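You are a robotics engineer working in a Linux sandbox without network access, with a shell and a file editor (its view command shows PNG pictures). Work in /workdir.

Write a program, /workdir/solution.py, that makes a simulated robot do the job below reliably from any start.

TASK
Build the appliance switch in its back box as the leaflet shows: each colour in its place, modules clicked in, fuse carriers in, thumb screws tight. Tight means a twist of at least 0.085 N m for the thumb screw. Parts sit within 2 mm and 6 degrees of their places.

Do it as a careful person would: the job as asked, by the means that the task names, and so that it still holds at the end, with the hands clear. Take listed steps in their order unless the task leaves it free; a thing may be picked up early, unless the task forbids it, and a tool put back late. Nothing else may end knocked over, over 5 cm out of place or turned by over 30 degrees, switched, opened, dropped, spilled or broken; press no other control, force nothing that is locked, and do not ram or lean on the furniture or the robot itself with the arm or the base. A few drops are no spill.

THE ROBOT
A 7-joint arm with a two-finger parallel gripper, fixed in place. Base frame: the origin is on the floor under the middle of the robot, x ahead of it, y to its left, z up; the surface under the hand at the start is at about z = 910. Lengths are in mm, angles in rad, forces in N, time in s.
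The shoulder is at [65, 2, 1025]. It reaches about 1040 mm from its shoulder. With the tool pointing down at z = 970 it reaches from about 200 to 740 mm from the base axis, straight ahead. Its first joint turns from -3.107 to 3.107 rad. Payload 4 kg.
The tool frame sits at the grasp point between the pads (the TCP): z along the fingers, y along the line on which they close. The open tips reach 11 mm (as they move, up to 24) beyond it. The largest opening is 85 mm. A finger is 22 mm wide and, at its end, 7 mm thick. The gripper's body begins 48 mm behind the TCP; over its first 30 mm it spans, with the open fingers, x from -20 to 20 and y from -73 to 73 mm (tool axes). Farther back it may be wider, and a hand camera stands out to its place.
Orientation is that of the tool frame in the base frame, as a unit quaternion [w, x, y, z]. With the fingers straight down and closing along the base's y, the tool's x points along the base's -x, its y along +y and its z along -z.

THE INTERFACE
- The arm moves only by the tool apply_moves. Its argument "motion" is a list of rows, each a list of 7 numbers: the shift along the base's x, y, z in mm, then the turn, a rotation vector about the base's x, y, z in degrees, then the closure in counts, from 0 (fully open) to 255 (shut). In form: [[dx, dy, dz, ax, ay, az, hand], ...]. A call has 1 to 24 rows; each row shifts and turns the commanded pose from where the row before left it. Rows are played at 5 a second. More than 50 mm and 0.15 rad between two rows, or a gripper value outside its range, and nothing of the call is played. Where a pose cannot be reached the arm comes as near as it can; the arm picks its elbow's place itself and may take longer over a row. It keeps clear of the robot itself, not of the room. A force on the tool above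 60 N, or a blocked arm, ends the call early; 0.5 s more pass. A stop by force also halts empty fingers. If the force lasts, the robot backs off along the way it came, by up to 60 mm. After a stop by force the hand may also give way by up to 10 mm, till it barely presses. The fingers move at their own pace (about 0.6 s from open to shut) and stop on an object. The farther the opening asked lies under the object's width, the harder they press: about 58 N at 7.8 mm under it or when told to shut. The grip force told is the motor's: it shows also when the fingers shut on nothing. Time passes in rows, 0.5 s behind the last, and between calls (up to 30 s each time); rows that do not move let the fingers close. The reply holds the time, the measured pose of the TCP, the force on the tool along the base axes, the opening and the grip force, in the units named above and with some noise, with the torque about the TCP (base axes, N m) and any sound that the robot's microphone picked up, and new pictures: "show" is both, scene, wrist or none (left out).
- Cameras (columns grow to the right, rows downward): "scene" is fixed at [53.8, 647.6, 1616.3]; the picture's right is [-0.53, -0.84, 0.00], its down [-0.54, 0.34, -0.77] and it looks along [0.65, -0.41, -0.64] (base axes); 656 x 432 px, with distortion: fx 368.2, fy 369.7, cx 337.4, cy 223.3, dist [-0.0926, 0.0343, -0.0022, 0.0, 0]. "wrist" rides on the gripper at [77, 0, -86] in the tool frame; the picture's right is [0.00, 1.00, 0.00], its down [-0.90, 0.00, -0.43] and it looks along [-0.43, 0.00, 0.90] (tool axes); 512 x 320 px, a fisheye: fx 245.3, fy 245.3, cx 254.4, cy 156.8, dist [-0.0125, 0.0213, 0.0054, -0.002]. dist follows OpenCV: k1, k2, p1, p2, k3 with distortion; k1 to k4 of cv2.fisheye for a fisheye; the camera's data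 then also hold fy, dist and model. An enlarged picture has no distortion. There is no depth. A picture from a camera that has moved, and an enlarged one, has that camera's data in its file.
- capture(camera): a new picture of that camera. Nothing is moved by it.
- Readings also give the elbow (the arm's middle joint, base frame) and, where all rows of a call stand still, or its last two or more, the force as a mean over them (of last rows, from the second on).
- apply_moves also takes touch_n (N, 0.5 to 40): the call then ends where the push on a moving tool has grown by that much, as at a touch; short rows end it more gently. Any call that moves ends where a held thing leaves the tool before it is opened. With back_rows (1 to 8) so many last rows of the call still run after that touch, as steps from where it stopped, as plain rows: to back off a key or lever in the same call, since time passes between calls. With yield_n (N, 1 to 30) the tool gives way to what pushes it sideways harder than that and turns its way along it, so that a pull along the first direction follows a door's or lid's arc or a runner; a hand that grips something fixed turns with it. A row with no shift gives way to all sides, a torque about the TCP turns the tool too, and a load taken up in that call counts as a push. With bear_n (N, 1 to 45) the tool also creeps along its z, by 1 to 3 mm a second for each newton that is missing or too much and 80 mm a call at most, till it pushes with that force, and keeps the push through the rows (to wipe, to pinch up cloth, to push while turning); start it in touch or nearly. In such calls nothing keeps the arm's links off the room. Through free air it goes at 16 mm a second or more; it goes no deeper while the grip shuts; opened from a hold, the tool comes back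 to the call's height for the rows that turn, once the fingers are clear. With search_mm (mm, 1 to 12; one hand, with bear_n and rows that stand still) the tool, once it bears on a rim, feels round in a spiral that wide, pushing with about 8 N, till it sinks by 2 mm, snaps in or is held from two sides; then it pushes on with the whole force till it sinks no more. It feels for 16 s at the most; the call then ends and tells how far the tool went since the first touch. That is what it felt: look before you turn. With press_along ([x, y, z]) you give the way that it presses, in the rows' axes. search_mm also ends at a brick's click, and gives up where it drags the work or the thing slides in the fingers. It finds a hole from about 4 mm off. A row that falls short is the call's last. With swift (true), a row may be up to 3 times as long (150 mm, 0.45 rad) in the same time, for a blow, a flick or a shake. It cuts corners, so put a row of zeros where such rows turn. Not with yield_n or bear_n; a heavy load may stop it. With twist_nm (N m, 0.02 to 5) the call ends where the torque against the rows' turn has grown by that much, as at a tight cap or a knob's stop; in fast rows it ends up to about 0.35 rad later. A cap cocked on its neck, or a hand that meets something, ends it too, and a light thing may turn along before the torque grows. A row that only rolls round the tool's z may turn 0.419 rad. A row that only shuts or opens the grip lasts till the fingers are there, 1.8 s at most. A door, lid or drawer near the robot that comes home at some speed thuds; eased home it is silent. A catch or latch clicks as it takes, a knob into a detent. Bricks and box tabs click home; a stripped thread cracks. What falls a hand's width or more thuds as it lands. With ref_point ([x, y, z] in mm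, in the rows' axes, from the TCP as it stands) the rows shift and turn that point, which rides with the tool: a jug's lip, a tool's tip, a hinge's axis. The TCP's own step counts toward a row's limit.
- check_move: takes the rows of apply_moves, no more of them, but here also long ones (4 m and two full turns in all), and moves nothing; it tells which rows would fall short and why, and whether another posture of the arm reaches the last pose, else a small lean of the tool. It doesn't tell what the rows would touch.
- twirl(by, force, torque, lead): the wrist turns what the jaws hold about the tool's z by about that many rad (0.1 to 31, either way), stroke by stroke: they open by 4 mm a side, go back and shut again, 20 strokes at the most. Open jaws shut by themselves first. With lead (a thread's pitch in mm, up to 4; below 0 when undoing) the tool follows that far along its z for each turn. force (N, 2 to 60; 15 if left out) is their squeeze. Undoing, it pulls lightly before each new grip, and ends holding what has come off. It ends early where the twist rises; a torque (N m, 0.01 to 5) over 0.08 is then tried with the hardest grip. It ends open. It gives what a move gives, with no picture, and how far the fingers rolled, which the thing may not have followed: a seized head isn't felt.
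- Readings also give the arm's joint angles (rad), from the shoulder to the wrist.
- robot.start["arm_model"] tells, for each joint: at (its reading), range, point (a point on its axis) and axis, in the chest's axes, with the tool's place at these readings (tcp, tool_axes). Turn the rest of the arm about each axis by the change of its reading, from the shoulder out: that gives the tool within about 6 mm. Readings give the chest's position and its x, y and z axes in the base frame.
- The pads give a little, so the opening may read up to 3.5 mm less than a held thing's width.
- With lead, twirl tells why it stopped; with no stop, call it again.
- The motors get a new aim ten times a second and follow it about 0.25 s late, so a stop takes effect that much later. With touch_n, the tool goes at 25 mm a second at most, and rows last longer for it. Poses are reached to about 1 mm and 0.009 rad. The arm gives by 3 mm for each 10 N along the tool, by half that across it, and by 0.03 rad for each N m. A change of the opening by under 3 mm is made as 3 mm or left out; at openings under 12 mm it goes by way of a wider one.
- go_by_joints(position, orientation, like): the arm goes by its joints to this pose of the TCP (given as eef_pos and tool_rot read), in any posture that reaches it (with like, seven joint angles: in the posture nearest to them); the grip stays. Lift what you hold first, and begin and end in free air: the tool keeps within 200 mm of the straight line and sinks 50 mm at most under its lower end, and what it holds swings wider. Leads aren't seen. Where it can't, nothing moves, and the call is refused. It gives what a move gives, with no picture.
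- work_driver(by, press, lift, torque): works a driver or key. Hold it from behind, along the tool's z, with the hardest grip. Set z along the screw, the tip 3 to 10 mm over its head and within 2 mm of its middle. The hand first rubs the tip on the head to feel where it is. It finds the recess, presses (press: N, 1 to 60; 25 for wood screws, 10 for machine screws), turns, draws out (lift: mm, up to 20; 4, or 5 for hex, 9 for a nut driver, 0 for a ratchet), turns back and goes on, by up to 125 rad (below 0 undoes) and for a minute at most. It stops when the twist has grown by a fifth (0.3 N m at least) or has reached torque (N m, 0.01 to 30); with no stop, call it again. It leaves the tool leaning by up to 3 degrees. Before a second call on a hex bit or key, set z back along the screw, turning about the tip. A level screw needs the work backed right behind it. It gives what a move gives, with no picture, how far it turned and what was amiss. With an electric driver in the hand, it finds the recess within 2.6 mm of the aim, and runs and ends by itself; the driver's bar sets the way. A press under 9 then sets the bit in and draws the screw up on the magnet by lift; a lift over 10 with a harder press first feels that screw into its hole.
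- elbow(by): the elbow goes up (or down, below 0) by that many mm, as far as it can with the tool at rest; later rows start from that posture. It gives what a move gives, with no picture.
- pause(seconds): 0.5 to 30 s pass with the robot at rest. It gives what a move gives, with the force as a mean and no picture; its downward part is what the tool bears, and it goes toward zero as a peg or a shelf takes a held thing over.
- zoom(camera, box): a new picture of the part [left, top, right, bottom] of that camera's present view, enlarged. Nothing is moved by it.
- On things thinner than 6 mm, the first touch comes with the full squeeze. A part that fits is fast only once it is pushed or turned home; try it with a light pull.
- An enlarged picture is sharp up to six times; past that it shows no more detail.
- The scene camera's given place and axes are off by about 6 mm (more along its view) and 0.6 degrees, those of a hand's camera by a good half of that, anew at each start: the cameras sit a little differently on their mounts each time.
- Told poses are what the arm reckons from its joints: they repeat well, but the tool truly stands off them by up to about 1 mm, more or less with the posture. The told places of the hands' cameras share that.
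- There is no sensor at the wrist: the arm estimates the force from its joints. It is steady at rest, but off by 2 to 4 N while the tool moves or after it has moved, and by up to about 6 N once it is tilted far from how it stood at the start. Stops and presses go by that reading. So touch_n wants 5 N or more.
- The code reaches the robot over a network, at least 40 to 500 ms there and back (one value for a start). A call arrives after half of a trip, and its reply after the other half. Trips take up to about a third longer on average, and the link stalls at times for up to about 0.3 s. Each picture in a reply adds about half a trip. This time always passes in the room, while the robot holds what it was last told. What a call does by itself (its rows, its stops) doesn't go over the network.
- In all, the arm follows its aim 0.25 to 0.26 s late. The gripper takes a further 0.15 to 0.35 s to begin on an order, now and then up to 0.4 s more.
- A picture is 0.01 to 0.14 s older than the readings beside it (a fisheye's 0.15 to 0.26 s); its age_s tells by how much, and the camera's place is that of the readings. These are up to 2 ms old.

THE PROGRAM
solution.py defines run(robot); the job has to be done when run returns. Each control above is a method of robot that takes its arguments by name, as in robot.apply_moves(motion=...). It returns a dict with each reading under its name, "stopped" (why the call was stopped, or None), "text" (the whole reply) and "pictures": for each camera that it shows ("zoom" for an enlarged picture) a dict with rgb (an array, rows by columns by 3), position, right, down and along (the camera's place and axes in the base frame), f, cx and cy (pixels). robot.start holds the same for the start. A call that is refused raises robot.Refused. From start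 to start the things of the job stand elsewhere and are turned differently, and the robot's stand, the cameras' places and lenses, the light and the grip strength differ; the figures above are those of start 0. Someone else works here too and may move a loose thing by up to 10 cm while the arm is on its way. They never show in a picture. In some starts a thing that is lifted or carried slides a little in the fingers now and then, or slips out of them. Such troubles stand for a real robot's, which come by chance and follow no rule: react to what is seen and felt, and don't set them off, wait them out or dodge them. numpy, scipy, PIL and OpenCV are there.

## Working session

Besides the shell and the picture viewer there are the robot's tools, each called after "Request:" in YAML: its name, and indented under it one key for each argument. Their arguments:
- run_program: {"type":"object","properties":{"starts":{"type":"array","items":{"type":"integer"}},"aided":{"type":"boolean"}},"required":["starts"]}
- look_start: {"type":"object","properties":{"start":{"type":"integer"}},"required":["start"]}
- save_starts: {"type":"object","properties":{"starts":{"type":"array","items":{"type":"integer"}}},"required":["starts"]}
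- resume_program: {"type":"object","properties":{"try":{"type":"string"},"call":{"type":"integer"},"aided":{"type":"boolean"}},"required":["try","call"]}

Start 0 reads:
t: 0.0
eef_pos: [376.7, 2.8, 1216.1]
tool_rot: [0.001, 0.001, 1.0, 0.0]
wrist_force: [0.0, 0.0, 0.0]
moment: [0.0, 0.0, 0.0]
opening: 85.1
grip_force: 0.0
joint angles: [1.904, -0.391, 1.286, 1.311, 0.4, 1.918, 2.644]
elbow: [120.1, -142.9, 1415.8]
chest position: [-0.0, 0.3, 1024.7]
chest axes: [[1.0, -0.0004, 0.0], [0.0004, 1.0, 0.0], [0.0, 0.0, 1.0]]
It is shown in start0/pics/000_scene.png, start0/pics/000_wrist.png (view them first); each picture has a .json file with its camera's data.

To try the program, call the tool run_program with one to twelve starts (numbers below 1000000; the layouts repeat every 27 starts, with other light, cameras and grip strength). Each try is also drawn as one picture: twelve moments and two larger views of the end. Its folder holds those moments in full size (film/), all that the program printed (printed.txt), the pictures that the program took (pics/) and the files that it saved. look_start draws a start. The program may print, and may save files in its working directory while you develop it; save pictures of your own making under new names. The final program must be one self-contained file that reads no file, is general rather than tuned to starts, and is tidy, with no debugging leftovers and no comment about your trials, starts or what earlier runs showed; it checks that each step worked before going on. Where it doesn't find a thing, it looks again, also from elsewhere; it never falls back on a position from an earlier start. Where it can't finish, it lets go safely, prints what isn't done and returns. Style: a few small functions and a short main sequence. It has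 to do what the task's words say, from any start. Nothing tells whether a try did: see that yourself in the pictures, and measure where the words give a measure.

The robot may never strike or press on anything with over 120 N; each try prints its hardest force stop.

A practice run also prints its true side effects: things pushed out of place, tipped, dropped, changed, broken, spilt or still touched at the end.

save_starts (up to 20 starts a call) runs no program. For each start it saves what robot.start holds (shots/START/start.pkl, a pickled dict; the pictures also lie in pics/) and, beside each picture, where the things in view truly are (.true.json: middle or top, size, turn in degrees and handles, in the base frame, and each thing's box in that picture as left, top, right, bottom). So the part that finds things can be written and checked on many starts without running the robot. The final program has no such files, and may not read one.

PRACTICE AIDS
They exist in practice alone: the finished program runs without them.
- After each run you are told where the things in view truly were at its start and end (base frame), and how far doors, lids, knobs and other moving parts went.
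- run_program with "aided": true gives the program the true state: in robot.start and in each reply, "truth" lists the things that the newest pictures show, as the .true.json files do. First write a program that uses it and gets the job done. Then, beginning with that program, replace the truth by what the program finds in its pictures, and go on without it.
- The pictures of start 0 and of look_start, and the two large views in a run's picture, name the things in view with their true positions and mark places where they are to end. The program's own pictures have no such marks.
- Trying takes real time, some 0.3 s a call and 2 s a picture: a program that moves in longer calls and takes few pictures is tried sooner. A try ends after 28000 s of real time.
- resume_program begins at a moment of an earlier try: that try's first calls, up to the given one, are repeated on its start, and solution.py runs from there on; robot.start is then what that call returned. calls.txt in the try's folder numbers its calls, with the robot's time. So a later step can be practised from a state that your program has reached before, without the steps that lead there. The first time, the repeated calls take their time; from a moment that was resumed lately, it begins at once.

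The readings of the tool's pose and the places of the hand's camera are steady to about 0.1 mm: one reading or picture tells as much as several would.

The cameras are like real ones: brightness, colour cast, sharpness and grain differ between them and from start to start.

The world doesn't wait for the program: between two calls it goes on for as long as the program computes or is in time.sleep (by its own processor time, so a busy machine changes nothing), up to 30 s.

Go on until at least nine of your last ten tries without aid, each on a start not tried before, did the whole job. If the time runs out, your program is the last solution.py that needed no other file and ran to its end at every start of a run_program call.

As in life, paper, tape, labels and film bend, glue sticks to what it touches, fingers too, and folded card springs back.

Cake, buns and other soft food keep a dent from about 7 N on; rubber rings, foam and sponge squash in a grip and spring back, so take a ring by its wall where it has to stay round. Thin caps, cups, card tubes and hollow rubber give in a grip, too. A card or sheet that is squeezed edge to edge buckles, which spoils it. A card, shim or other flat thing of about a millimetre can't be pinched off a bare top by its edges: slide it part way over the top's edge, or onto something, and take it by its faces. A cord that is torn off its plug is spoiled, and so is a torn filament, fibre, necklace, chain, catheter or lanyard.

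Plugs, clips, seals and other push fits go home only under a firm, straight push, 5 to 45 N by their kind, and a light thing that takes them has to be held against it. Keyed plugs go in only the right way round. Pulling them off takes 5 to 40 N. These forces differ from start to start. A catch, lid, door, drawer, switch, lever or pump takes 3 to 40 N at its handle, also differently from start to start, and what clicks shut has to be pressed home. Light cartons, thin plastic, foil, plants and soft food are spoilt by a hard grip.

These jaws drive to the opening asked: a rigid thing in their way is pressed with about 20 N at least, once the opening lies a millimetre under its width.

```bash
cd /workdir; ls -laR . | head -50; cat start0/pics/*.json; nproc; free -g; python3 -c "import cv2, scipy, numpy; print(cv2.__version__, scipy.__version__, numpy.__version__)"
```

```text
.:
total 16
drwxr-xr-x  4 agent agent 4096 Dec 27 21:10 .
drwxr-xr-x 22 root  root  4096 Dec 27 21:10 ..
drwxr-xr-x  2 agent agent 4096 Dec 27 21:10 pics
drwxr-xr-x  3 agent agent 4096 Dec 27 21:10 start0

./pics:
total 8
drwxr-xr-x 2 agent agent 4096 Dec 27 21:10 .
drwxr-xr-x 4 agent agent 4096 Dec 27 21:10 ..

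./start0:
total 12
drwxr-xr-x 3 agent agent 4096 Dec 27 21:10 .
drwxr-xr-x 4 agent agent 4096 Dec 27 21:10 ..
drwxr-xr-x 2 agent agent 4096 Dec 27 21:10 pics

./start0/pics:
total 720
drwxr-xr-x 2 agent agent   4096 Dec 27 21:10 .
drwxr-xr-x 3 agent agent   4096 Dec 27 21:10 ..
-rw-r--r-- 1 agent agent    271 Jan  1  1970 000_scene.json
-rw-r--r-- 1 agent agent 437222 Jan  1  1970 000_scene.png
-rw-r--r-- 1 agent agent    267 Jan  1  1970 000_wrist.json
-rw-r--r-- 1 agent agent 282423 Jan  1  1970 000_wrist.png
{"position": [53.8, 647.6, 1616.3], "right": [-0.5348, -0.845, 0.0], "down": [-0.5385, 0.3408, -0.7706], "along": [0.6512, -0.4122, -0.6373], "f": 368.2, "cx": 337.4, "cy": 223.3, "fy": 369.7, "dist": [-0.0926, 0.0343, -0.0022, 0.0, 0], "model": "radial", "age_s": 0.107}{"position": [300.6, 2.6, 1301.5], "right": [0.0024, 1.0, 0.0015], "down": [0.9023, -0.0028, 0.4311], "along": [0.4311, 0.0003, -0.9023], "f": 245.3, "cx": 254.4, "cy": 156.8, "fy": 245.3, "dist": [-0.0125, 0.0213, 0.0054, -0.002], "model": "fisheye", "age_s": 0.234}2
               total        used        free      shared  buff/cache   available
Mem:               3           0           3           0           0           3
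Swap:              0           0           0
4.12.0 1.16.1 2.3.5
```

View /workdir/start0/pics/000_scene.png

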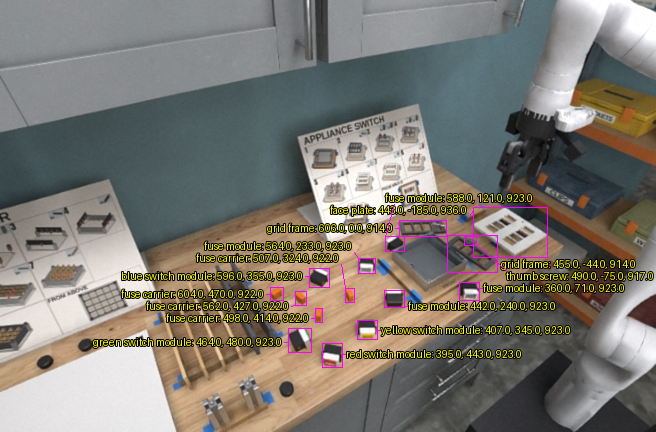

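View /workdir/start0/pics/000_wrist.png

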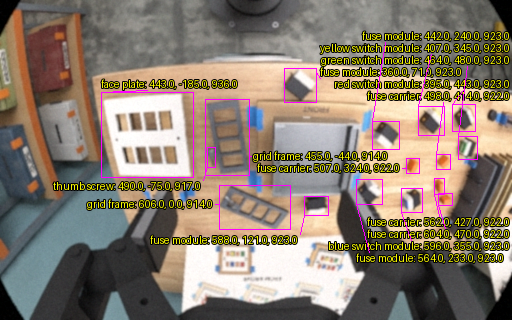

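Request:
save_starts:
  starts: [0,1,2,3,4,5,6,7,8,9,10,11,12,13]

```text
shots/0: start.pkl, pics/000_scene.true.json, pics/000_wrist.true.json
shots/1: start.pkl, pics/000_scene.true.json, pics/000_wrist.true.json
shots/2: start.pkl, pics/000_scene.true.json, pics/000_wrist.true.json
shots/3: start.pkl, pics/000_scene.true.json, pics/000_wrist.true.json
shots/4: start.pkl, pics/000_scene.true.json, pics/000_wrist.true.json
shots/5: start.pkl, pics/000_scene.true.json, pics/000_wrist.true.json
shots/6: start.pkl, pics/000_scene.true.json, pics/000_wrist.true.json
shots/7: start.pkl, pics/000_scene.true.json, pics/000_wrist.true.json
shots/8: start.pkl, pics/000_scene.true.json, pics/000_wrist.true.json
shots/9: start.pkl, pics/000_scene.true.json, pics/000_wrist.true.json
shots/10: start.pkl, pics/000_scene.true.json, pics/000_wrist.true.json
shots/11: start.pkl, pics/000_scene.true.json, pics/000_wrist.true.json
shots/12: start.pkl, pics/000_scene.true.json, pics/000_wrist.true.json
shots/13: start.pkl, pics/000_scene.true.json, pics/000_wrist.true.json
```

Request:
look_start:
  start: 1

```text
t: 0.0
eef_pos: [367.4, 82.8, 1183.1]
tool_rot: [0.001, 0.0, 1.0, 0.0]
wrist_force: [0.0, 0.0, 0.0]
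moment: [0.0, 0.0, 0.0]
opening: 85.1
grip_force: 0.0
joint angles: [2.087, -0.377, 1.293, 1.431, 0.372, 1.799, 2.416]
elbow: [141.9, -125.0, 1417.9]
chest position: [-0.1, -0.0, 1024.7]
chest axes: [[1.0, -0.0004, 0.0], [0.0004, 1.0, 0.0], [0.0, 0.0, 1.0]]
pictures: runs/002_start1/pics/000_scene.png, runs/002_start1/pics/000_wrist.png
```

```bash
cd /workdir; ls -R shots/0; cat shots/0/pics/000_scene.true.json; echo; cat shots/0/pics/000_wrist.true.json; python3 -c "
import pickle
d=pickle.load(open('shots/0/start.pkl','rb'))
for k,v in d.items():
    if k!='pictures': print(k, v)
for k,v in d['pictures'].items():
    print(k,{a:(b if a!='rgb' else b.shape) for a,b in v.items()})
"
```

```text
shots/0:
pics
start.pkl

shots/0/pics:
000_scene.json
000_scene.png
000_scene.true.json
000_wrist.json
000_wrist.png
000_wrist.true.json
{"time_s": 0.0, "things": [{"name": "grid frame", "centre": [455.0, -44.0, 914.0], "size": [131.0, 53.0, 8.0], "yaw": 7.0, "tilt": 0, "foot_top_z": [910.0, 918.0], "box": [447, 235, 497, 272]}, {"name": "grid frame", "centre": [606.0, 0.0, 914.0], "size": [131.0, 53.0, 8.0], "yaw": -119.0, "tilt": 0, "foot_top_z": [910.0, 918.0], "box": [399, 220, 446, 236]}, {"name": "fuse carrier", "centre": [507.0, 324.0, 922.0], "size": [12.0, 24.0, 24.0], "yaw": -101.0, "tilt": 0, "foot_top_z": [910.0, 934.0], "box": [345, 288, 354, 302]}, {"name": "fuse carrier", "centre": [562.0, 427.0, 922.0], "size": [12.0, 24.0, 24.0], "yaw": -71.0, "tilt": 0, "foot_top_z": [910.0, 934.0], "box": [295, 291, 306, 305]}, {"name": "fuse carrier", "centre": [498.0, 414.0, 922.0], "size": [12.0, 24.0, 24.0], "yaw": 50.0, "tilt": 0, "foot_top_z": [910.0, 934.0], "box": [315, 308, 322, 322]}, {"name": "fuse carrier", "centre": [604.0, 470.0, 922.0], "size": [12.0, 24.0, 24.0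], "yaw": 12.0, "tilt": 0, "foot_top_z": [910.0, 934.0], "box": [270, 287, 283, 300]}, {"name": "face plate", "centre": [443.0, -185.0, 936.0], "size": [146.0, 146.0, 8.0], "yaw": -90.0, "tilt": 0, "foot_top_z": [932.0, 940.0], "box": [473, 207, 547, 257]}, {"name": "red switch module", "centre": [395.0, 443.0, 923.0], "size": [26.0, 42.0, 40.0], "yaw": -43.0, "tilt": 84, "foot_top_z": [908.0, 938.0], "box": [322, 343, 342, 367]}, {"name": "fuse module", "centre": [360.0, 71.0, 923.0], "size": [26.0, 42.0, 36.0], "yaw": -37.0, "tilt": 84, "foot_top_z": [908.0, 937.0], "box": [459, 282, 479, 300]}, {"name": "blue switch module", "centre": [596.0, 355.0, 923.0], "size": [26.0, 42.0, 40.0], "yaw": 116.0, "tilt": 84, "foot_top_z": [908.0, 938.0], "box": [309, 268, 329, 287]}, {"name": "fuse module", "centre": [564.0, 233.0, 923.0], "size": [26.0, 42.0, 36.0], "yaw": -36.0, "tilt": 84, "foot_top_z": [908.0, 937.0], "box": [358, 258, 375, 273]}, {"name": "green switch module", "centre": [464.0, 480.0, 923.0], "size": [26.0, 42.0, 40.0], "yaw": 85.0, "tilt": 84, "foot_top_z": [908.0, 938.0], "box": [288, 328, 311, 352]}, {"name": "fuse module", "centre": [588.0, 121.0, 923.0], "size": [26.0, 42.0, 36.0], "yaw": -173.0, "tilt": 86, "foot_top_z": [908.0, 937.0], "box": [385, 236, 404, 251]}, {"name": "yellow switch module", "centre": [407.0, 345.0, 923.0], "size": [26.0, 42.0, 40.0], "yaw": -31.0, "tilt": 84, "foot_top_z": [908.0, 938.0], "box": [357, 320, 377, 339]}, {"name": "fuse module", "centre": [442.0, 240.0, 923.0], "size": [26.0, 42.0, 36.0], "yaw": 148.0, "tilt": 84, "foot_top_z": [908.0, 937.0], "box": [384, 290, 404, 307]}, {"name": "thumb screw", "centre": [490.0, -75.0, 917.0], "size": [14.0, 14.0, 35.0], "yaw": -83.0, "tilt": 89, "foot_top_z": [907.0, 927.0], "box":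 [464, 236, 476, 245]}]}
{"time_s": 0.0, "things": [{"name": "grid frame", "centre": [455.0, -44.0, 914.0], "size": [131.0, 53.0, 8.0], "yaw": 7.0, "tilt": 0, "foot_top_z": [910.0, 918.0], "box": [205, 99, 249, 175]}, {"name": "grid frame", "centre": [606.0, 0.0, 914.0], "size": [131.0, 53.0, 8.0], "yaw": -119.0, "tilt": 0, "foot_top_z": [910.0, 918.0], "box": [219, 185, 290, 229]}, {"name": "fuse carrier", "centre": [507.0, 324.0, 922.0], "size": [12.0, 24.0, 24.0], "yaw": -101.0, "tilt": 0, "foot_top_z": [910.0, 934.0], "box": [406, 158, 419, 173]}, {"name": "fuse carrier", "centre": [562.0, 427.0, 922.0], "size": [12.0, 24.0, 24.0], "yaw": -71.0, "tilt": 0, "foot_top_z": [910.0, 934.0], "box": [434, 178, 444, 194]}, {"name": "fuse carrier", "centre": [498.0, 414.0, 922.0], "size": [12.0, 24.0, 24.0], "yaw": 50.0, "tilt": 0, "foot_top_z": [910.0, 934.0], "box": [436, 154, 450, 169]}, {"name": "fuse carrier", "centre": [604.0, 470.0, 922.0], "size": [12.0, 24.0, 24.0], "yaw": 12.0, "tilt": 0, "foot_top_z": [910.0, 934.0], "box": [438, 193, 452, 205]}, {"name": "face plate", "centre": [443.0, -185.0, 936.0], "size": [146.0, 146.0, 8.0], "yaw": -90.0, "tilt": 0, "foot_top_z": [932.0, 940.0], "box": [101, 92, 193, 177]}, {"name": "red switch module", "centre": [395.0, 443.0, 923.0], "size": [26.0, 42.0, 40.0], "yaw": -43.0, "tilt": 84, "foot_top_z": [908.0, 938.0], "box": [452, 104, 475, 131]}, {"name": "fuse module", "centre": [360.0, 71.0, 923.0], "size": [26.0, 42.0, 36.0], "yaw": -37.0, "tilt": 84, "foot_top_z": [908.0, 937.0], "box": [284, 68, 316, 102]}, {"name": "blue switch module", "centre": [596.0, 355.0, 923.0], "size": [26.0, 42.0, 40.0], "yaw": 116.0, "tilt": 84, "foot_top_z": [908.0, 938.0], "box": [401, 188, 422, 212]}, {"name": "fuse module", "centre": [564.0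, 233.0, 923.0], "size": [26.0, 42.0, 36.0], "yaw": -36.0, "tilt": 84, "foot_top_z": [908.0, 937.0], "box": [356, 179, 382, 204]}, {"name": "green switch module", "centre": [464.0, 480.0, 923.0], "size": [26.0, 42.0, 40.0], "yaw": 85.0, "tilt": 84, "foot_top_z": [908.0, 938.0], "box": [458, 136, 477, 159]}, {"name": "fuse module", "centre": [588.0, 121.0, 923.0], "size": [26.0, 42.0, 36.0], "yaw": -173.0, "tilt": 86, "foot_top_z": [908.0, 937.0], "box": [304, 196, 328, 215]}, {"name": "yellow switch module", "centre": [407.0, 345.0, 923.0], "size": [26.0, 42.0, 40.0], "yaw": -31.0, "tilt": 84, "foot_top_z": [908.0, 938.0], "box": [418, 106, 444, 135]}, {"name": "fuse module", "centre": [442.0, 240.0, 923.0], "size": [26.0, 42.0, 36.0], "yaw": 148.0, "tilt": 84, "foot_top_z": [908.0, 937.0], "box": [372, 121, 399, 149]}, {"name": "thumb screw", "centre": [490.0, -75.0, 917.0], "size": [14.0, 14.0, 35.0], "yaw": -83.0, "tilt": 89, "foot_top_z": [907.0, 927.0], "box": [207, 147, 215, 167]}]}stopped None
text t: 0.0
eef_pos: [376.7, 2.8, 1216.1]
tool_rot: [0.001, 0.001, 1.0, 0.0]
wrist_force: [0.0, 0.0, 0.0]
moment: [0.0, 0.0, 0.0]
opening: 85.1
grip_force: 0.0
joint angles: [1.904, -0.391, 1.286, 1.311, 0.4, 1.918, 2.644]
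elbow: [120.1, -142.9, 1415.8]
chest position: [-0.0, 0.3, 1024.7]
chest axes: [[1.0, -0.0004, 0.0], [0.0004, 1.0, 0.0], [0.0, 0.0, 1.0]]
t 0.0
eef_pos [376.7, 2.8, 1216.1]
tool_rot [0.001, 0.001, 1.0, 0.0]
wrist_force [0.0, 0.0, 0.0]
moment [0.0, 0.0, 0.0]
opening 85.1
grip_force 0.0
joint angles [1.904, -0.391, 1.286, 1.311, 0.4, 1.918, 2.644]
elbow [120.1, -142.9, 1415.8]
chest position [-0.0, 0.3, 1024.7]
chest axes [[1.0, -0.0004, 0.0], [0.0004, 1.0, 0.0], [0.0, 0.0, 1.0]]
arm_model {'at': [1.9045, -0.39078, 1.28701, 1.31074, 0.4002, 1.91724, 2.644], 'range': [[-3.05433, 3.05433], [-2.19911, 2.19911], [-3.05433, 3.05433], [0.03491, 2.53073], [-3.05433, 3.05433], [-2.04204, 2.04204], [-3.05433, 3.05433]], 'point': [[60.0, 0.0, -128.4], [65.1, 1.8, 0.0], [97.3, -71.9, 194.5], [120.1, -142.8, 391.4], [288.8, -44.7, 464.7], [376.3, 2.9, 500.8], [376.5, 3.0, 333.4]], 'axis': [[0.0, 0.0, 1.0], [-0.9448, -0.3276, 0.0], [-0.1248, 0.3598, -0.9246], [-0.5553, 0.747, 0.3656], [-0.8267, -0.4477, -0.3407], [-0.476, 0.8795, -0.0007], [-0.0014, 0.0001, 1.0]], 'slides': [False, False, False, False, False, False, False], 'tcp': [376.7, 3.0, 191.3], 'tool_axes': [[-1.0, 0.0015, -0.0014], [0.0015, 1.0, -0.0001], [0.0014, -0.0001, -1.0]]}
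scene {'position': array([  53.8,  647.6, 1616.3]), 'right': array([-0.5348, -0.845 ,  0.    ]), 'down': array([-0.5385,  0.3408, -0.7706]), 'along': array([ 0.6512, -0.4122, -0.6373]), 'f': 368.2, 'cx': 337.4, 'cy': 223.3, 'fy': 369.7, 'dist': array([-0.0926,  0.0343, -0.0022,  0.    ,  0.    ]), 'model': 'radial', 'age_s': 0.107, 'rgb': (432, 656, 3)}
wrist {'position': array([ 300.6,    2.6, 1301.5]), 'right': array([0.0024, 1.    , 0.0015]), 'down': array([ 0.9023, -0.0028,  0.4311]), 'along': array([ 4.311e-01,  3.000e-04, -9.023e-01]), 'f': 245.3, 'cx': 254.4, 'cy': 156.8, 'fy': 245.3, 'dist': array([-0.0125,  0.0213,  0.0054, -0.002 ]), 'model': 'fisheye', 'age_s': 0.234, 'rgb': (320, 512, 3)}
```

View /workdir/runs/002_start1/pics/000_scene.png

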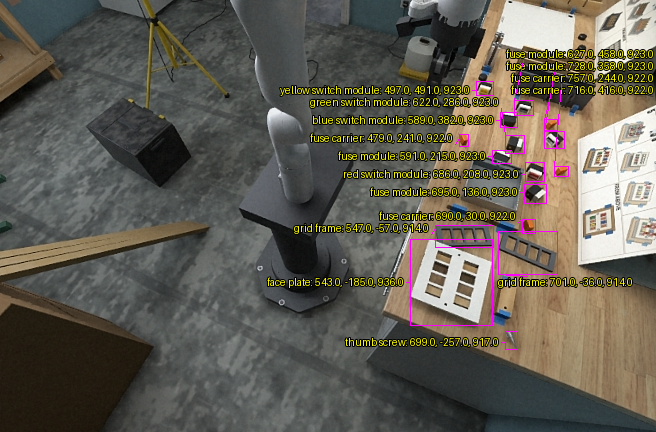

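View /workdir/runs/002_start1/pics/000_wrist.png

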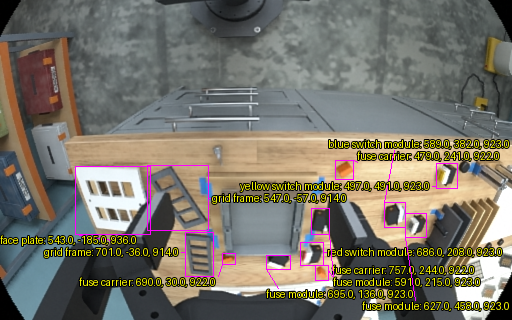

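```bash
cd /workdir; mkdir -p v; python3 -c "
import pickle, numpy as np, cv2
ims=[];ws=[]
for s in range(12):
    d=pickle.load(open(f'shots/{s}/start.pkl','rb'))
    ims.append(d['pictures']['scene']['rgb']); ws.append(d['pictures']['wrist']['rgb'])
    print(s,d['eef_pos'],d['pictures']['scene']['position'],d['pictures']['scene']['rgb'].shape,d['pictures']['wrist']['rgb'].shape, d['pictures']['wrist']['f'], d['joint angles'])
cv2.imwrite('v/scenes.png',np.vstack([np.hstack(ims[i*3:i*3+3]) for i in range(4)])[:,:,::-1])
cv2.imwrite('v/wrists.png',np.vstack([np.hstack(ws[i*3:i*3+3]) for i in range(4)])[:,:,::-1])
"
```

```text
0 [376.7, 2.8, 1216.1] [  53.8  647.6 1616.3] (432, 656, 3) (320, 512, 3) 245.3 [1.904, -0.391, 1.286, 1.311, 0.4, 1.918, 2.644]
1 [367.4, 82.8, 1183.1] [ 398.9 -497.5 1614.9] (432, 656, 3) (320, 512, 3) 245.3 [2.087, -0.377, 1.293, 1.431, 0.372, 1.799, 2.416]
2 [373.0, -51.9, 1145.0] [  54.9  648.1 1457.4] (432, 656, 3) (320, 512, 3) 245.3 [-2.201, -0.56, -1.178, 1.511, -0.534, 1.826, -2.206]
3 [370.4, -68.8, 1144.6] [  53.9 -500.5 1455.7] (432, 656, 3) (320, 512, 3) 245.3 [-2.248, -0.548, -1.19, 1.511, -0.525, 1.817, -2.166]
4 [429.1, -163.5, 1145.1] [ 222.   497.6 1615.1] (432, 656, 3) (320, 512, 3) 245.3 [-0.106, 0.218, 0.419, 1.307, -0.089, 1.637, -2.63]
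5 [365.3, -90.0, 1144.8] [ 403.2  498.  1615.5] (432, 656, 3) (320, 512, 3) 245.3 [-0.182, 0.007, 0.112, 1.536, -0.002, 1.599, -2.848]
6 [371.5, -271.8, 1145.5] [ 403.9 -647.7 1456.3] (432, 656, 3) (320, 512, 3) 245.3 [-0.457, 0.237, 0.36, 1.276, -0.082, 1.639, -2.337]
7 [433.2, -87.1, 1145.0] [  51.9  647.1 1615.4] (432, 656, 3) (320, 512, 3) 245.3 [0.281, 0.175, 0.646, 1.377, -0.105, 1.623, -2.791]
8 [329.9, 181.0, 1169.5] [ 223.4 -645.8 1457.6] (432, 656, 3) (320, 512, 3) 245.3 [0.398, 0.035, -0.197, 1.429, 0.007, 1.677, 2.548]
9 [271.1, -261.2, 1144.7] [  50.5  645.9 1615.7] (432, 656, 3) (320, 512, 3) 245.3 [-0.888, 0.051, 0.007, 1.491, -0.002, 1.6, -2.25]
10 [309.5, 214.1, 1220.8] [ 222.4 -645.8 1616.8] (432, 656, 3) (320, 512, 3) 245.3 [0.543, 0.068, -0.182, 1.227, 0.014, 1.847, 2.421]
11 [369.5, 69.9, 1144.9] [ 399.7  645.4 1616.4] (432, 656, 3) (320, 512, 3) 245.3 [2.061, -0.449, 1.251, 1.562, 0.429, 1.716, 2.367]
```

View /workdir/v/scenes.png

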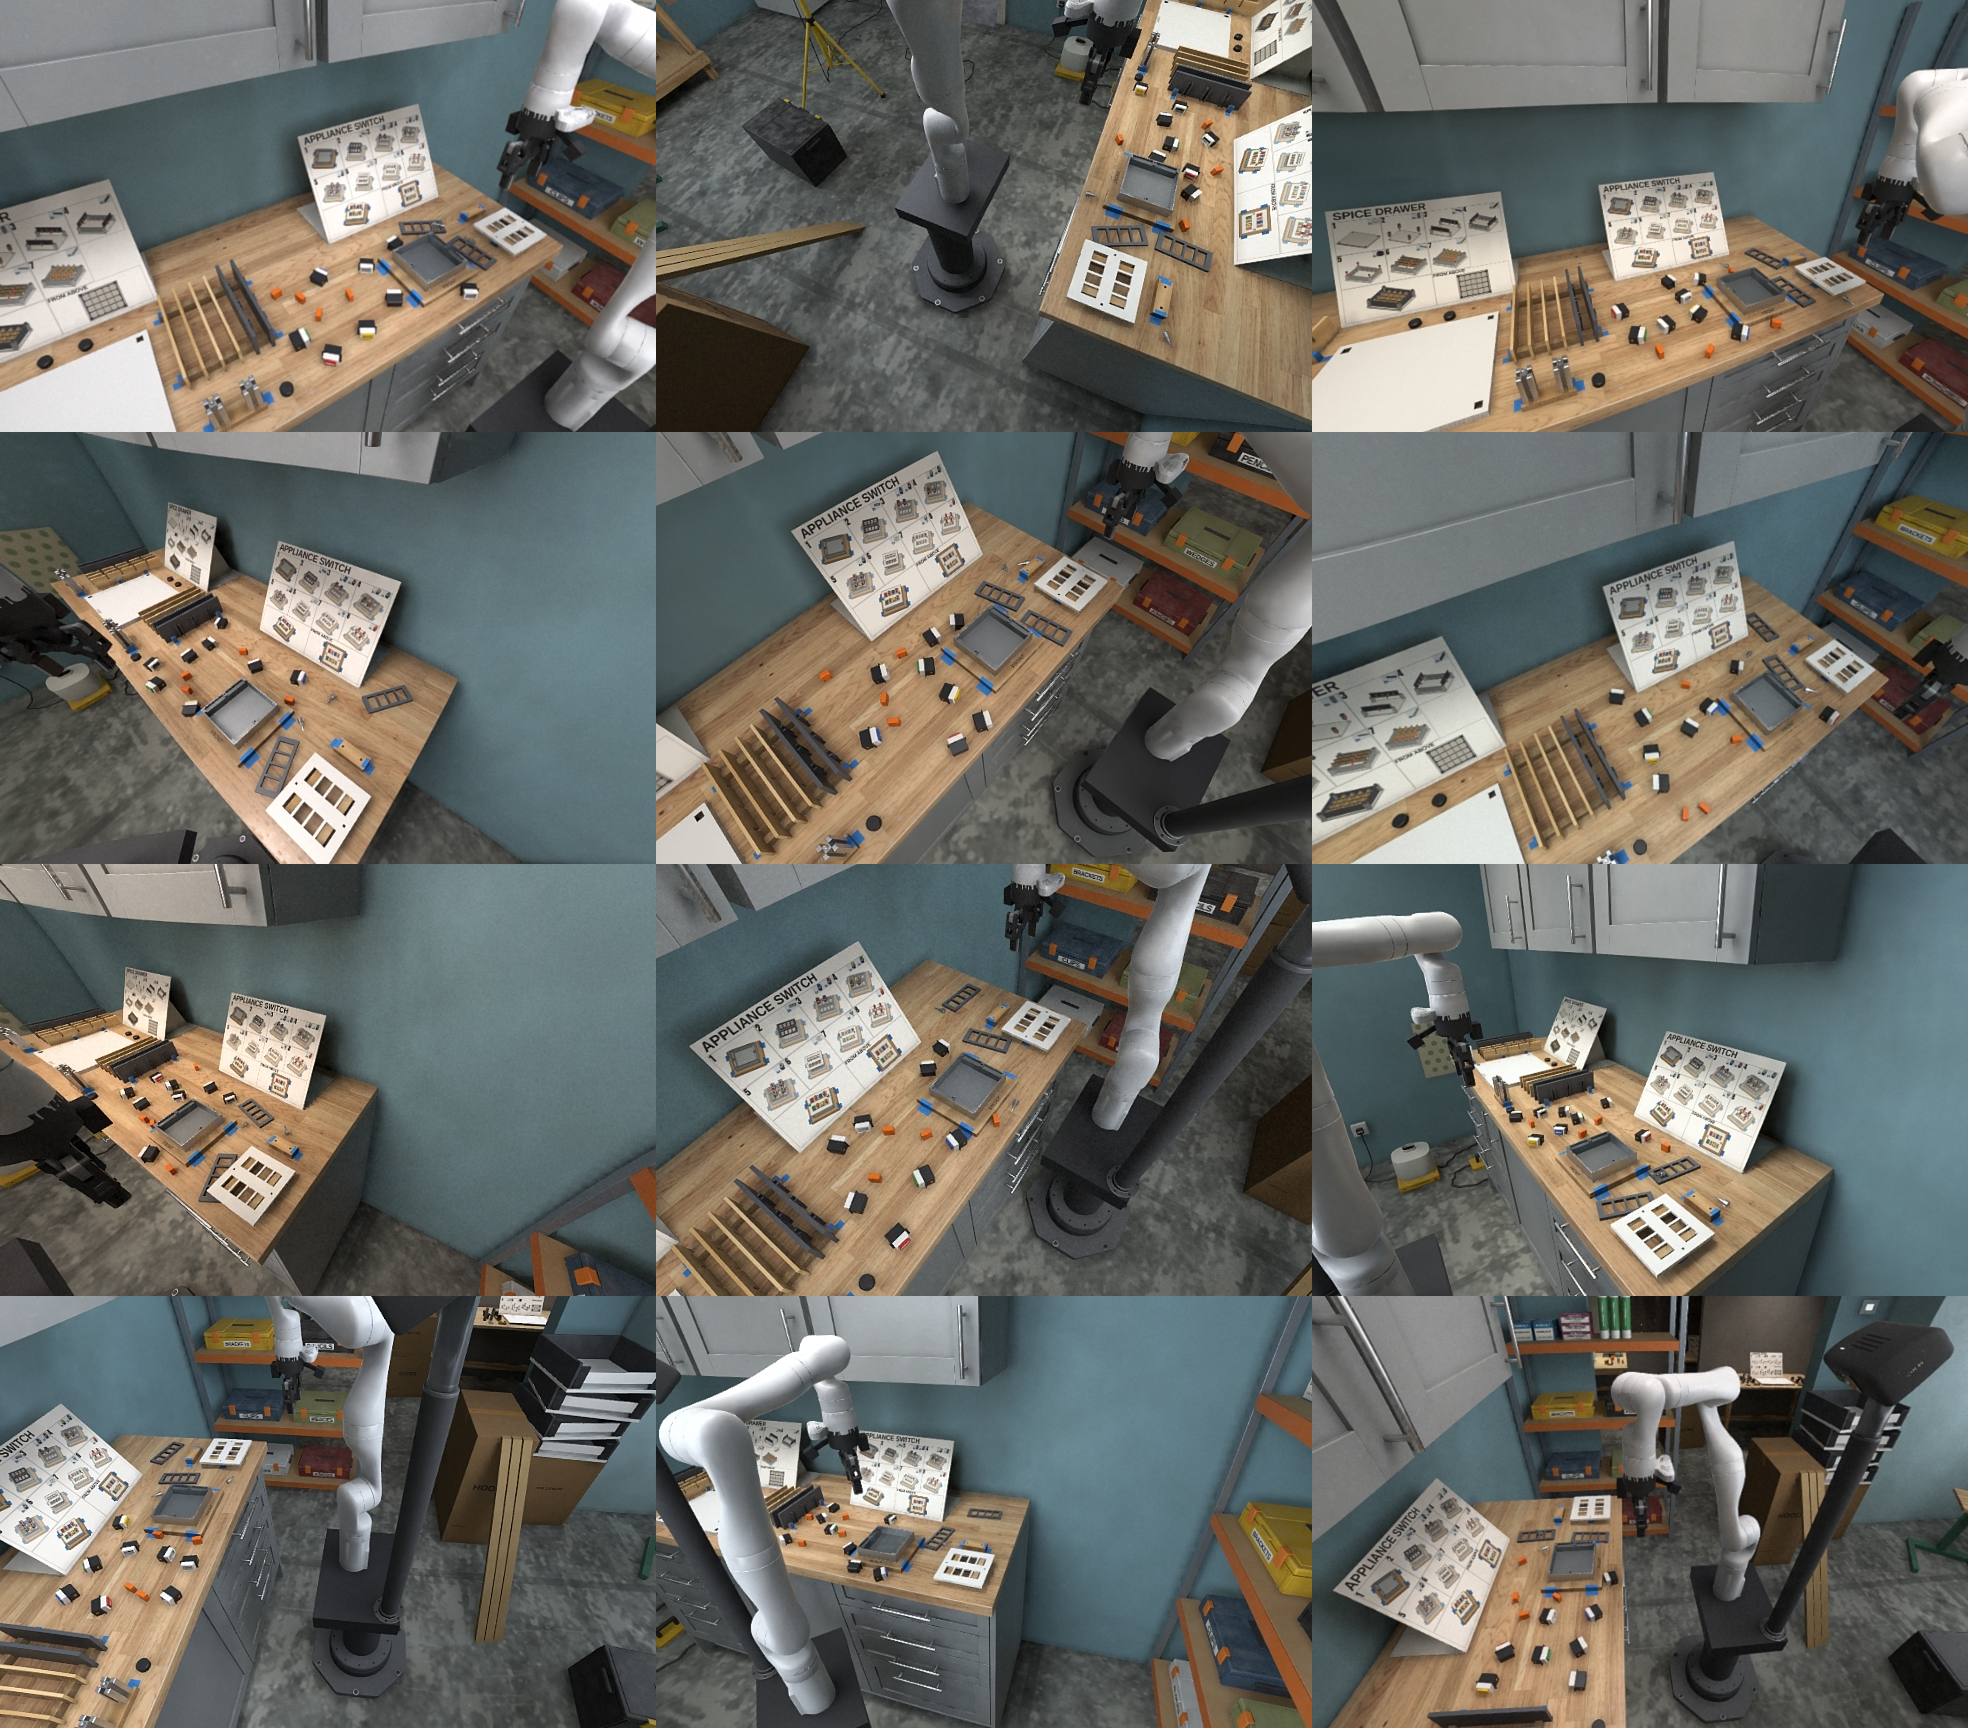

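View /workdir/v/wrists.png

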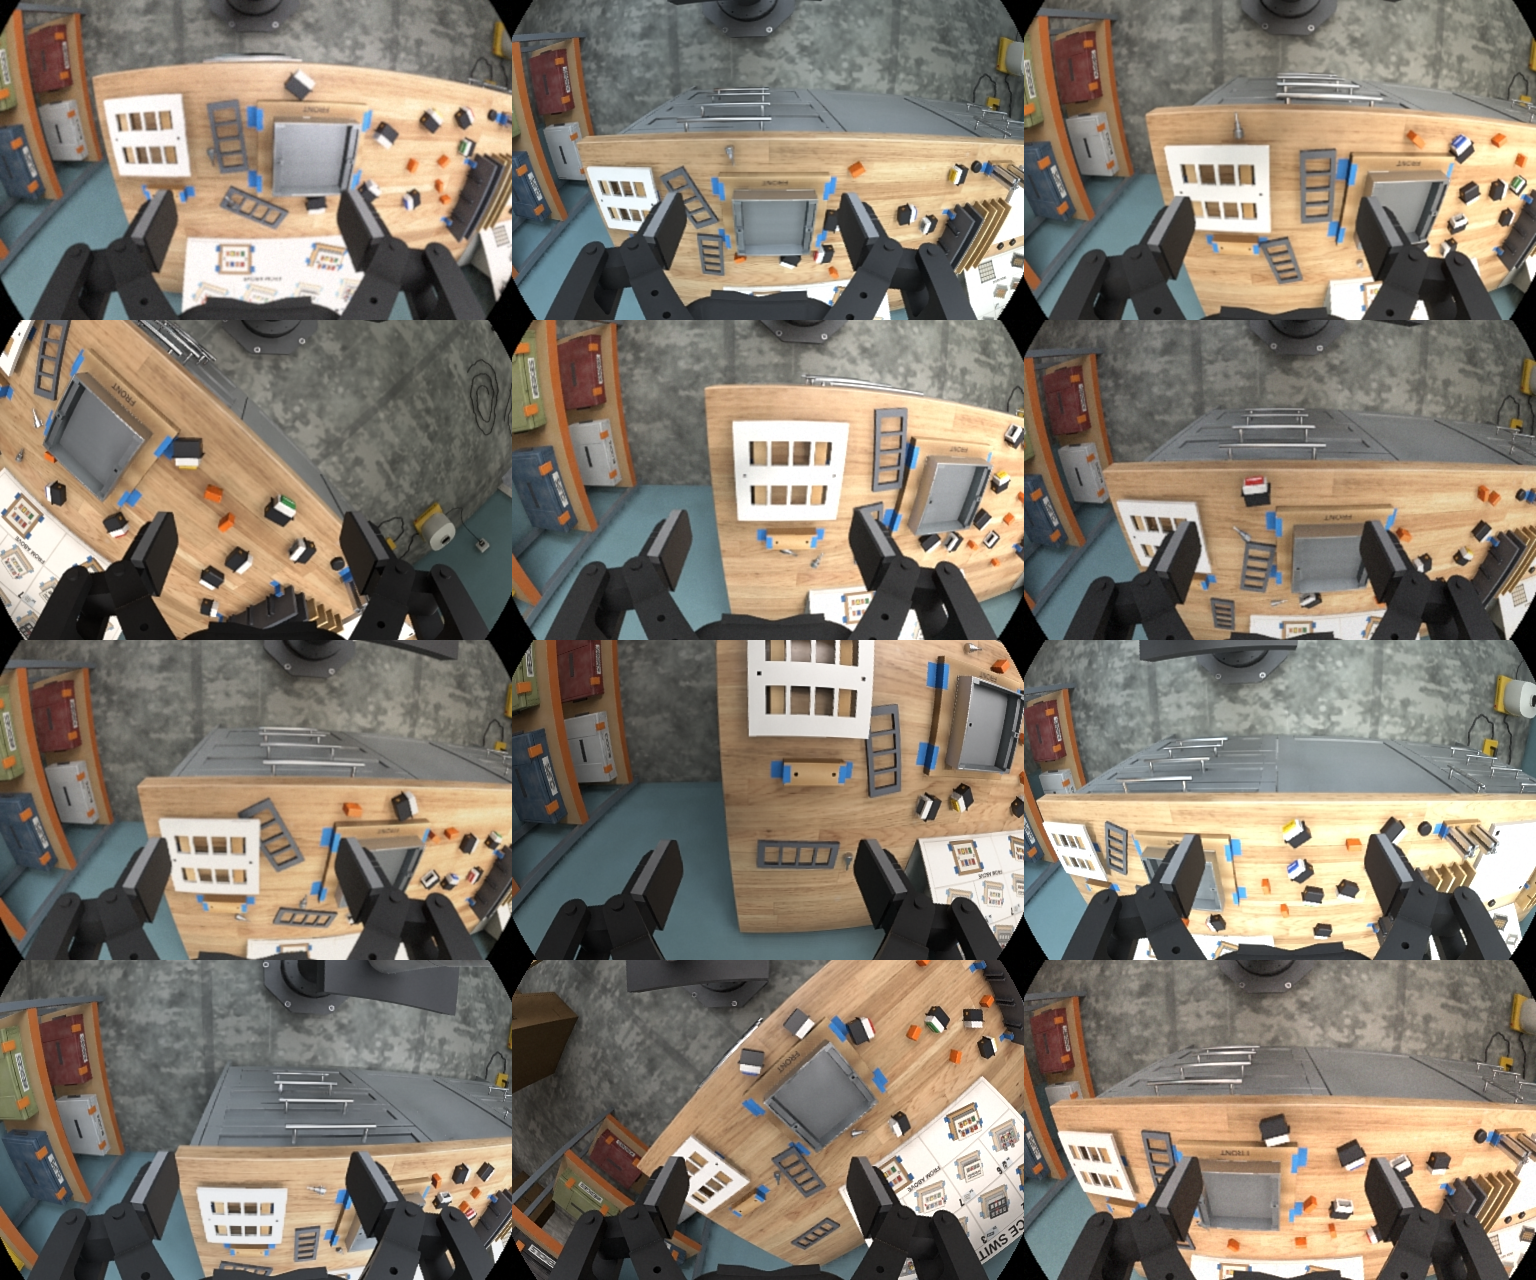

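```bash
cd /workdir; cat > solution.py <<'EOF'
import numpy as np
def run(robot):
    for box in ([290,95,450,235],[295,120,375,190],[355,100,440,175],[305,165,385,235],[365,155,445,225]):
        r=robot.zoom(camera='scene',box=box)
        print(r['text'])
        p=r['pictures']['zoom']
        print({k:(v if k!='rgb' else v.shape) for k,v in p.items()})
    for box in ([240,90,380,210],[90,80,260,230],[350,90,490,220]):
        r=robot.zoom(camera='wrist',box=box)
        p=r['pictures']['zoom']
        print({k:(v if k!='rgb' else v.shape) for k,v in p.items()})
    print(r.keys())
    print(r.get('truth'))
EOF
```

```text
(no output)
```

Request:
run_program:
  starts: [0]
  aided: true

```text
start 0: the program ran to its end; ended at 1 s after 8 calls; force stops 0; side effects: none; picture: runs/003_start0/film.png
truly, at the start (base frame, mm): grid frame middle [455.0, -44.0, 914.0], turned 7.0 degrees; grid frame middle [606.0, 0.0, 914.0], turned -119.0 degrees; fuse carrier middle [507.0, 324.0, 922.0], turned -101.0 degrees; fuse carrier middle [562.0, 427.0, 922.0], turned -71.0 degrees; fuse carrier middle [498.0, 414.0, 922.0], turned 50.0 degrees; fuse carrier middle [604.0, 470.0, 922.0], turned 12.0 degrees; face plate middle [443.0, -185.0, 936.0], turned -90.0 degrees; red switch module middle [395.0, 443.0, 923.0], turned -43.0 degrees; fuse module middle [360.0, 71.0, 923.0], turned -37.0 degrees; blue switch module middle [596.0, 355.0, 923.0], turned 116.0 degrees; fuse module middle [564.0, 233.0, 923.0], turned -36.0 degrees; green switch module middle [464.0, 480.0, 923.0], turned 85.0 degrees; fuse module middle [588.0, 121.0, 923.0], turned -173.0 degrees; yellow switch module middle [407.0, 345.0, 923.0], turned -31.0 degrees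; fuse module middle [442.0, 240.0, 923.0], turned 148.0 degrees; thumb screw middle [490.0, -75.0, 917.0], turned -83.0 degrees
truly, at the end (base frame, mm): grid frame middle [455.0, -44.0, 914.0], turned 7.0 degrees; grid frame middle [606.0, 0.0, 914.0], turned -119.0 degrees; fuse carrier middle [507.0, 324.0, 922.0], turned -101.0 degrees; fuse carrier middle [562.0, 427.0, 922.0], turned -71.0 degrees; fuse carrier middle [498.0, 414.0, 922.0], turned 50.0 degrees; fuse carrier middle [604.0, 470.0, 922.0], turned 12.0 degrees; face plate middle [443.0, -185.0, 936.0], turned -90.0 degrees; red switch module middle [395.0, 443.0, 923.0], turned -43.0 degrees; fuse module middle [360.0, 71.0, 923.0], turned -37.0 degrees; blue switch module middle [596.0, 355.0, 923.0], turned 116.0 degrees; fuse module middle [564.0, 233.0, 923.0], turned -36.0 degrees; green switch module middle [464.0, 480.0, 923.0], turned 85.0 degrees; fuse module middle [588.0, 121.0, 923.0], turned -173.0 degrees; yellow switch module middle [407.0, 345.0, 923.0], turned -31.0 degrees; fuse module middle [442.0, 240.0, 923.0], turned 148.0 degrees; thumb screw middle [490.0, -75.0, 917.0], turned -83.0 degrees
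,  6.000e-04, -9.023e-01]), 'f': 489.6, 'cx': -201.5, 'cy': 261.7, 'age_s': 0.235, 'rgb': (512, 512, 3)}
dict_keys(['stopped', 'text', '2.00 times; it has an f, cx and cy of its own', 'truth', 'pictures'])
[{'name': 'grid frame', 'centre': [455.0, -44.0, 914.0], 'size': [131.0, 53.0, 8.0], 'yaw': 7.0, 'tilt': 0, 'foot_top_z': [910.0, 918.0]}, {'name': 'grid frame', 'centre': [606.0, 0.0, 914.0], 'size': [131.0, 53.0, 8.0], 'yaw': -119.0, 'tilt': 0, 'foot_top_z': [910.0, 918.0]}, {'name': 'fuse carrier', 'centre': [507.0, 324.0, 922.0], 'size': [12.0, 24.0, 24.0], 'yaw': -101.0, 'tilt': 0, 'foot_top_z': [910.0, 934.0]}, {'name': 'fuse carrier', 'centre': [562.0, 427.0, 922.0], 'size': [12.0, 24.0, 24.0], 'yaw': -71.0, 'tilt': 0, 'foot_top_z': [910.0, 934.0]}, {'name': 'fuse carrier', 'centre': [498.0, 414.0, 922.0], 'size': [12.0, 24.0, 24.0], 'yaw': 50.0, 'tilt': 0, 'foot_top_z': [910.0, 934.0]}, {'name': 'fuse carrier', 'centre': [604.0, 470.0, 922.0], 'size': [12.0, 24.0, 24.0], 'yaw': 12.0, 'tilt': 0, 'foot_top_z': [910.0, 934.0]}, {'name': 'face plate', 'centre': [443.0, -185.0, 936.0], 'size': [146.0, 146.0, 8.0], 'yaw': -90.0, 'tilt': 0, 'foot_top_z': [932.0, 940.0]}, {'name': 'red switch module', 'centre': [395.0, 443.0, 923.0], 'size': [26.0, 42.0, 40.0], 'yaw': -43.0, 'tilt': 84, 'foot_top_z': [908.0, 938.0]}, {'name': 'fuse module', 'centre': [360.0, 71.0, 923.0], 'size': [26.0, 42.0, 36.0], 'yaw': -37.0, 'tilt': 84, 'foot_top_z': [908.0, 937.0]}, {'name': 'blue switch module', 'centre': [596.0, 355.0, 923.0], 'size': [26.0, 42.0, 40.0], 'yaw': 116.0, 'tilt': 84, 'foot_top_z': [908.0, 938.0]}, {'name': 'fuse module', 'centre': [564.0, 233.0, 923.0], 'size': [26.0, 42.0, 36.0], 'yaw': -36.0, 'tilt': 84, 'foot_top_z': [908.0, 937.0]}, {'name': 'green switch module',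 'centre': [464.0, 480.0, 923.0], 'size': [26.0, 42.0, 40.0], 'yaw': 85.0, 'tilt': 84, 'foot_top_z': [908.0, 938.0]}, {'name': 'fuse module', 'centre': [588.0, 121.0, 923.0], 'size': [26.0, 42.0, 36.0], 'yaw': -173.0, 'tilt': 86, 'foot_top_z': [908.0, 937.0]}, {'name': 'yellow switch module', 'centre': [407.0, 345.0, 923.0], 'size': [26.0, 42.0, 40.0], 'yaw': -31.0, 'tilt': 84, 'foot_top_z': [908.0, 938.0]}, {'name': 'fuse module', 'centre': [442.0, 240.0, 923.0], 'size': [26.0, 42.0, 36.0], 'yaw': 148.0, 'tilt': 84, 'foot_top_z': [908.0, 937.0]}, {'name': 'thumb screw', 'centre': [490.0, -75.0, 917.0], 'size': [14.0, 14.0, 35.0], 'yaw': -83.0, 'tilt': 89, 'foot_top_z': [907.0, 927.0]}]
```

```bash
cd /workdir; ls -R runs/003_start0; cat runs/003_start0/printed.txt | cut -c1-600 | head -30; cat runs/003_start0/calls.txt
```

```text
runs/003_start0:
calls.txt
film
film.png
pics
printed.txt
solution.py

runs/003_start0/film:
00_0s.png
01_0s.png
02_0s.png
03_0s.png
04_0s.png
05_0s.png
06_1s.png
07_1s.png
08_1s.png
09_1s.png
10_1s.png
11_1s.png

runs/003_start0/pics:
000_scene.json
000_scene.png
000_wrist.json
000_wrist.png
001_zoom.json
001_zoom.png
002_zoom.json
002_zoom.png
003_zoom.json
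003_zoom.png
004_zoom.json
004_zoom.png
005_zoom.json
005_zoom.png
006_zoom.json
006_zoom.png
007_zoom.json
007_zoom.png
008_zoom.json
008_zoom.png
3.09 times; it has an f, cx and cy of its own
{'position': array([  53.8,  647.6, 1616.3]), 'right': array([-0.5348, -0.845 ,  0.    ]), 'down': array([-0.5385,  0.3408, -0.7706]), 'along': array([ 0.6512, -0.4122, -0.6373]), 'f': 1136.7, 'cx': 225.1, 'cy': 400.7, 'age_s': 0.134, 'rgb': (437, 656, 3)}
6.22 times; it has an f, cx and cy of its own
{'position': array([  53.8,  647.6, 1616.3]), 'right': array([-0.5348, -0.845 ,  0.    ]), 'down': array([-0.5385,  0.3408, -0.7706]), 'along': array([ 0.6512, -0.4122, -0.6373]), 'f': 2289.2, 'cx': 342.9, 'cy': 643.4, 'age_s': 0.123, 'rgb': (437, 656, 3)}
5.72 times; it has an f, cx and cy of its own
{'position': array([  53.8,  647.6, 1616.3]), 'right': array([-0.5348, -0.845 ,  0.    ]), 'down': array([-0.5385,  0.3408, -0.7706]), 'along': array([ 0.6512, -0.4122, -0.6373]), 'f': 2107.9, 'cx': -20.6, 'cy': 712.7, 'age_s': 0.103, 'rgb': (437, 656, 3)}
6.26 times; it has an f, cx and cy of its own
{'position': array([  53.8,  647.6, 1616.3]), 'right': array([-0.5348, -0.845 ,  0.    ]), 'down': array([-0.5385,  0.3408, -0.7706]), 'along': array([ 0.6512, -0.4122, -0.6373]), 'f': 2303.7, 'cx': 280.1, 'cy': 364.3, 'age_s': 0.126, 'rgb': (437, 656, 3)}
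6.22 times; it has an f, cx and cy of its own
{'position': array([  53.8,  647.6, 1616.3]), 'right': array([-0.5348, -0.845 ,  0.    ]), 'down': array([-0.5385,  0.3408, -0.7706]), 'along': array([ 0.6512, -0.4122, -0.6373]), 'f': 2289.2, 'cx': -95.6, 'cy': 426.1, 'age_s': 0.116, 'rgb': (437, 656, 3)}
{'position': array([ 300.6,    2.7, 1301.5]), 'right': array([0.002 , 1.    , 0.0016]), 'down': array([ 0.9023, -0.0025,  0.4311]), 'along': array([ 4.311e-01,  5.000e-04, -9.023e-01]), 'f': 800.4, 'cx': 48.2, 'cy': 281.8, 'age_s': 0.222, 'rgb': (512, 512, 3)}
{'position': array([ 300.6,    2.7, 1301.5]), 'right': array([0.002 , 1.    , 0.0016]), 'down': array([ 0.9023, -0.0025,  0.4311]), 'along': array([ 4.311e-01,  6.000e-04, -9.023e-01]), 'f': 602.3, 'cx': 497.7, 'cy': 261.8, 'age_s': 0.212, 'rgb': (512, 512, 3)}
{'position': array([ 300.6,    2.7, 1301.5]), 'right': array([0.002 , 1.    , 0.0016]), 'down': array([ 0.9023, -0.0025,  0.4311]), 'along': array([ 4.311e-01,  6.000e-04, -9.023e-01]), 'f': 489.6, 'cx': -201.5, 'cy': 261.7, 'age_s': 0.235, 'rgb': (512, 512, 3)}
dict_keys(['stopped', 'text', '2.00 times; it has an f, cx and cy of its own', 'truth', 'pictures'])
[{'name': 'grid frame', 'centre': [455.0, -44.0, 914.0], 'size': [131.0, 53.0, 8.0], 'yaw': 7.0, 'tilt': 0, 'foot_top_z': [910.0, 918.0]}, {'name': 'grid frame', 'centre': [606.0, 0.0, 914.0], 'size': [131.0, 53.0, 8.0], 'yaw': -119.0, 'tilt': 0, 'foot_top_z': [910.0, 918.0]}, {'name': 'fuse carrier', 'centre': [507.0, 324.0, 922.0], 'size': [12.0, 24.0, 24.0], 'yaw': -101.0, 'tilt': 0, 'foot_top_z': [910.0, 934.0]}, {'name': 'fuse carrier', 'centre': [562.0, 427.0, 922.0], 'size': [12.0, 24.0, 24.0], 'yaw': -71.0, 'tilt': 0, 'foot_top_z': [910.0, 934.0]}, {'name': 'fuse carrier', 'centre': [4
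1 0.1 s zoom
2 0.1 s zoom
3 0.2 s zoom
4 0.3 s zoom
5 0.4 s zoom
6 0.5 s zoom
7 0.6 s zoom
8 0.7 s zoom
```

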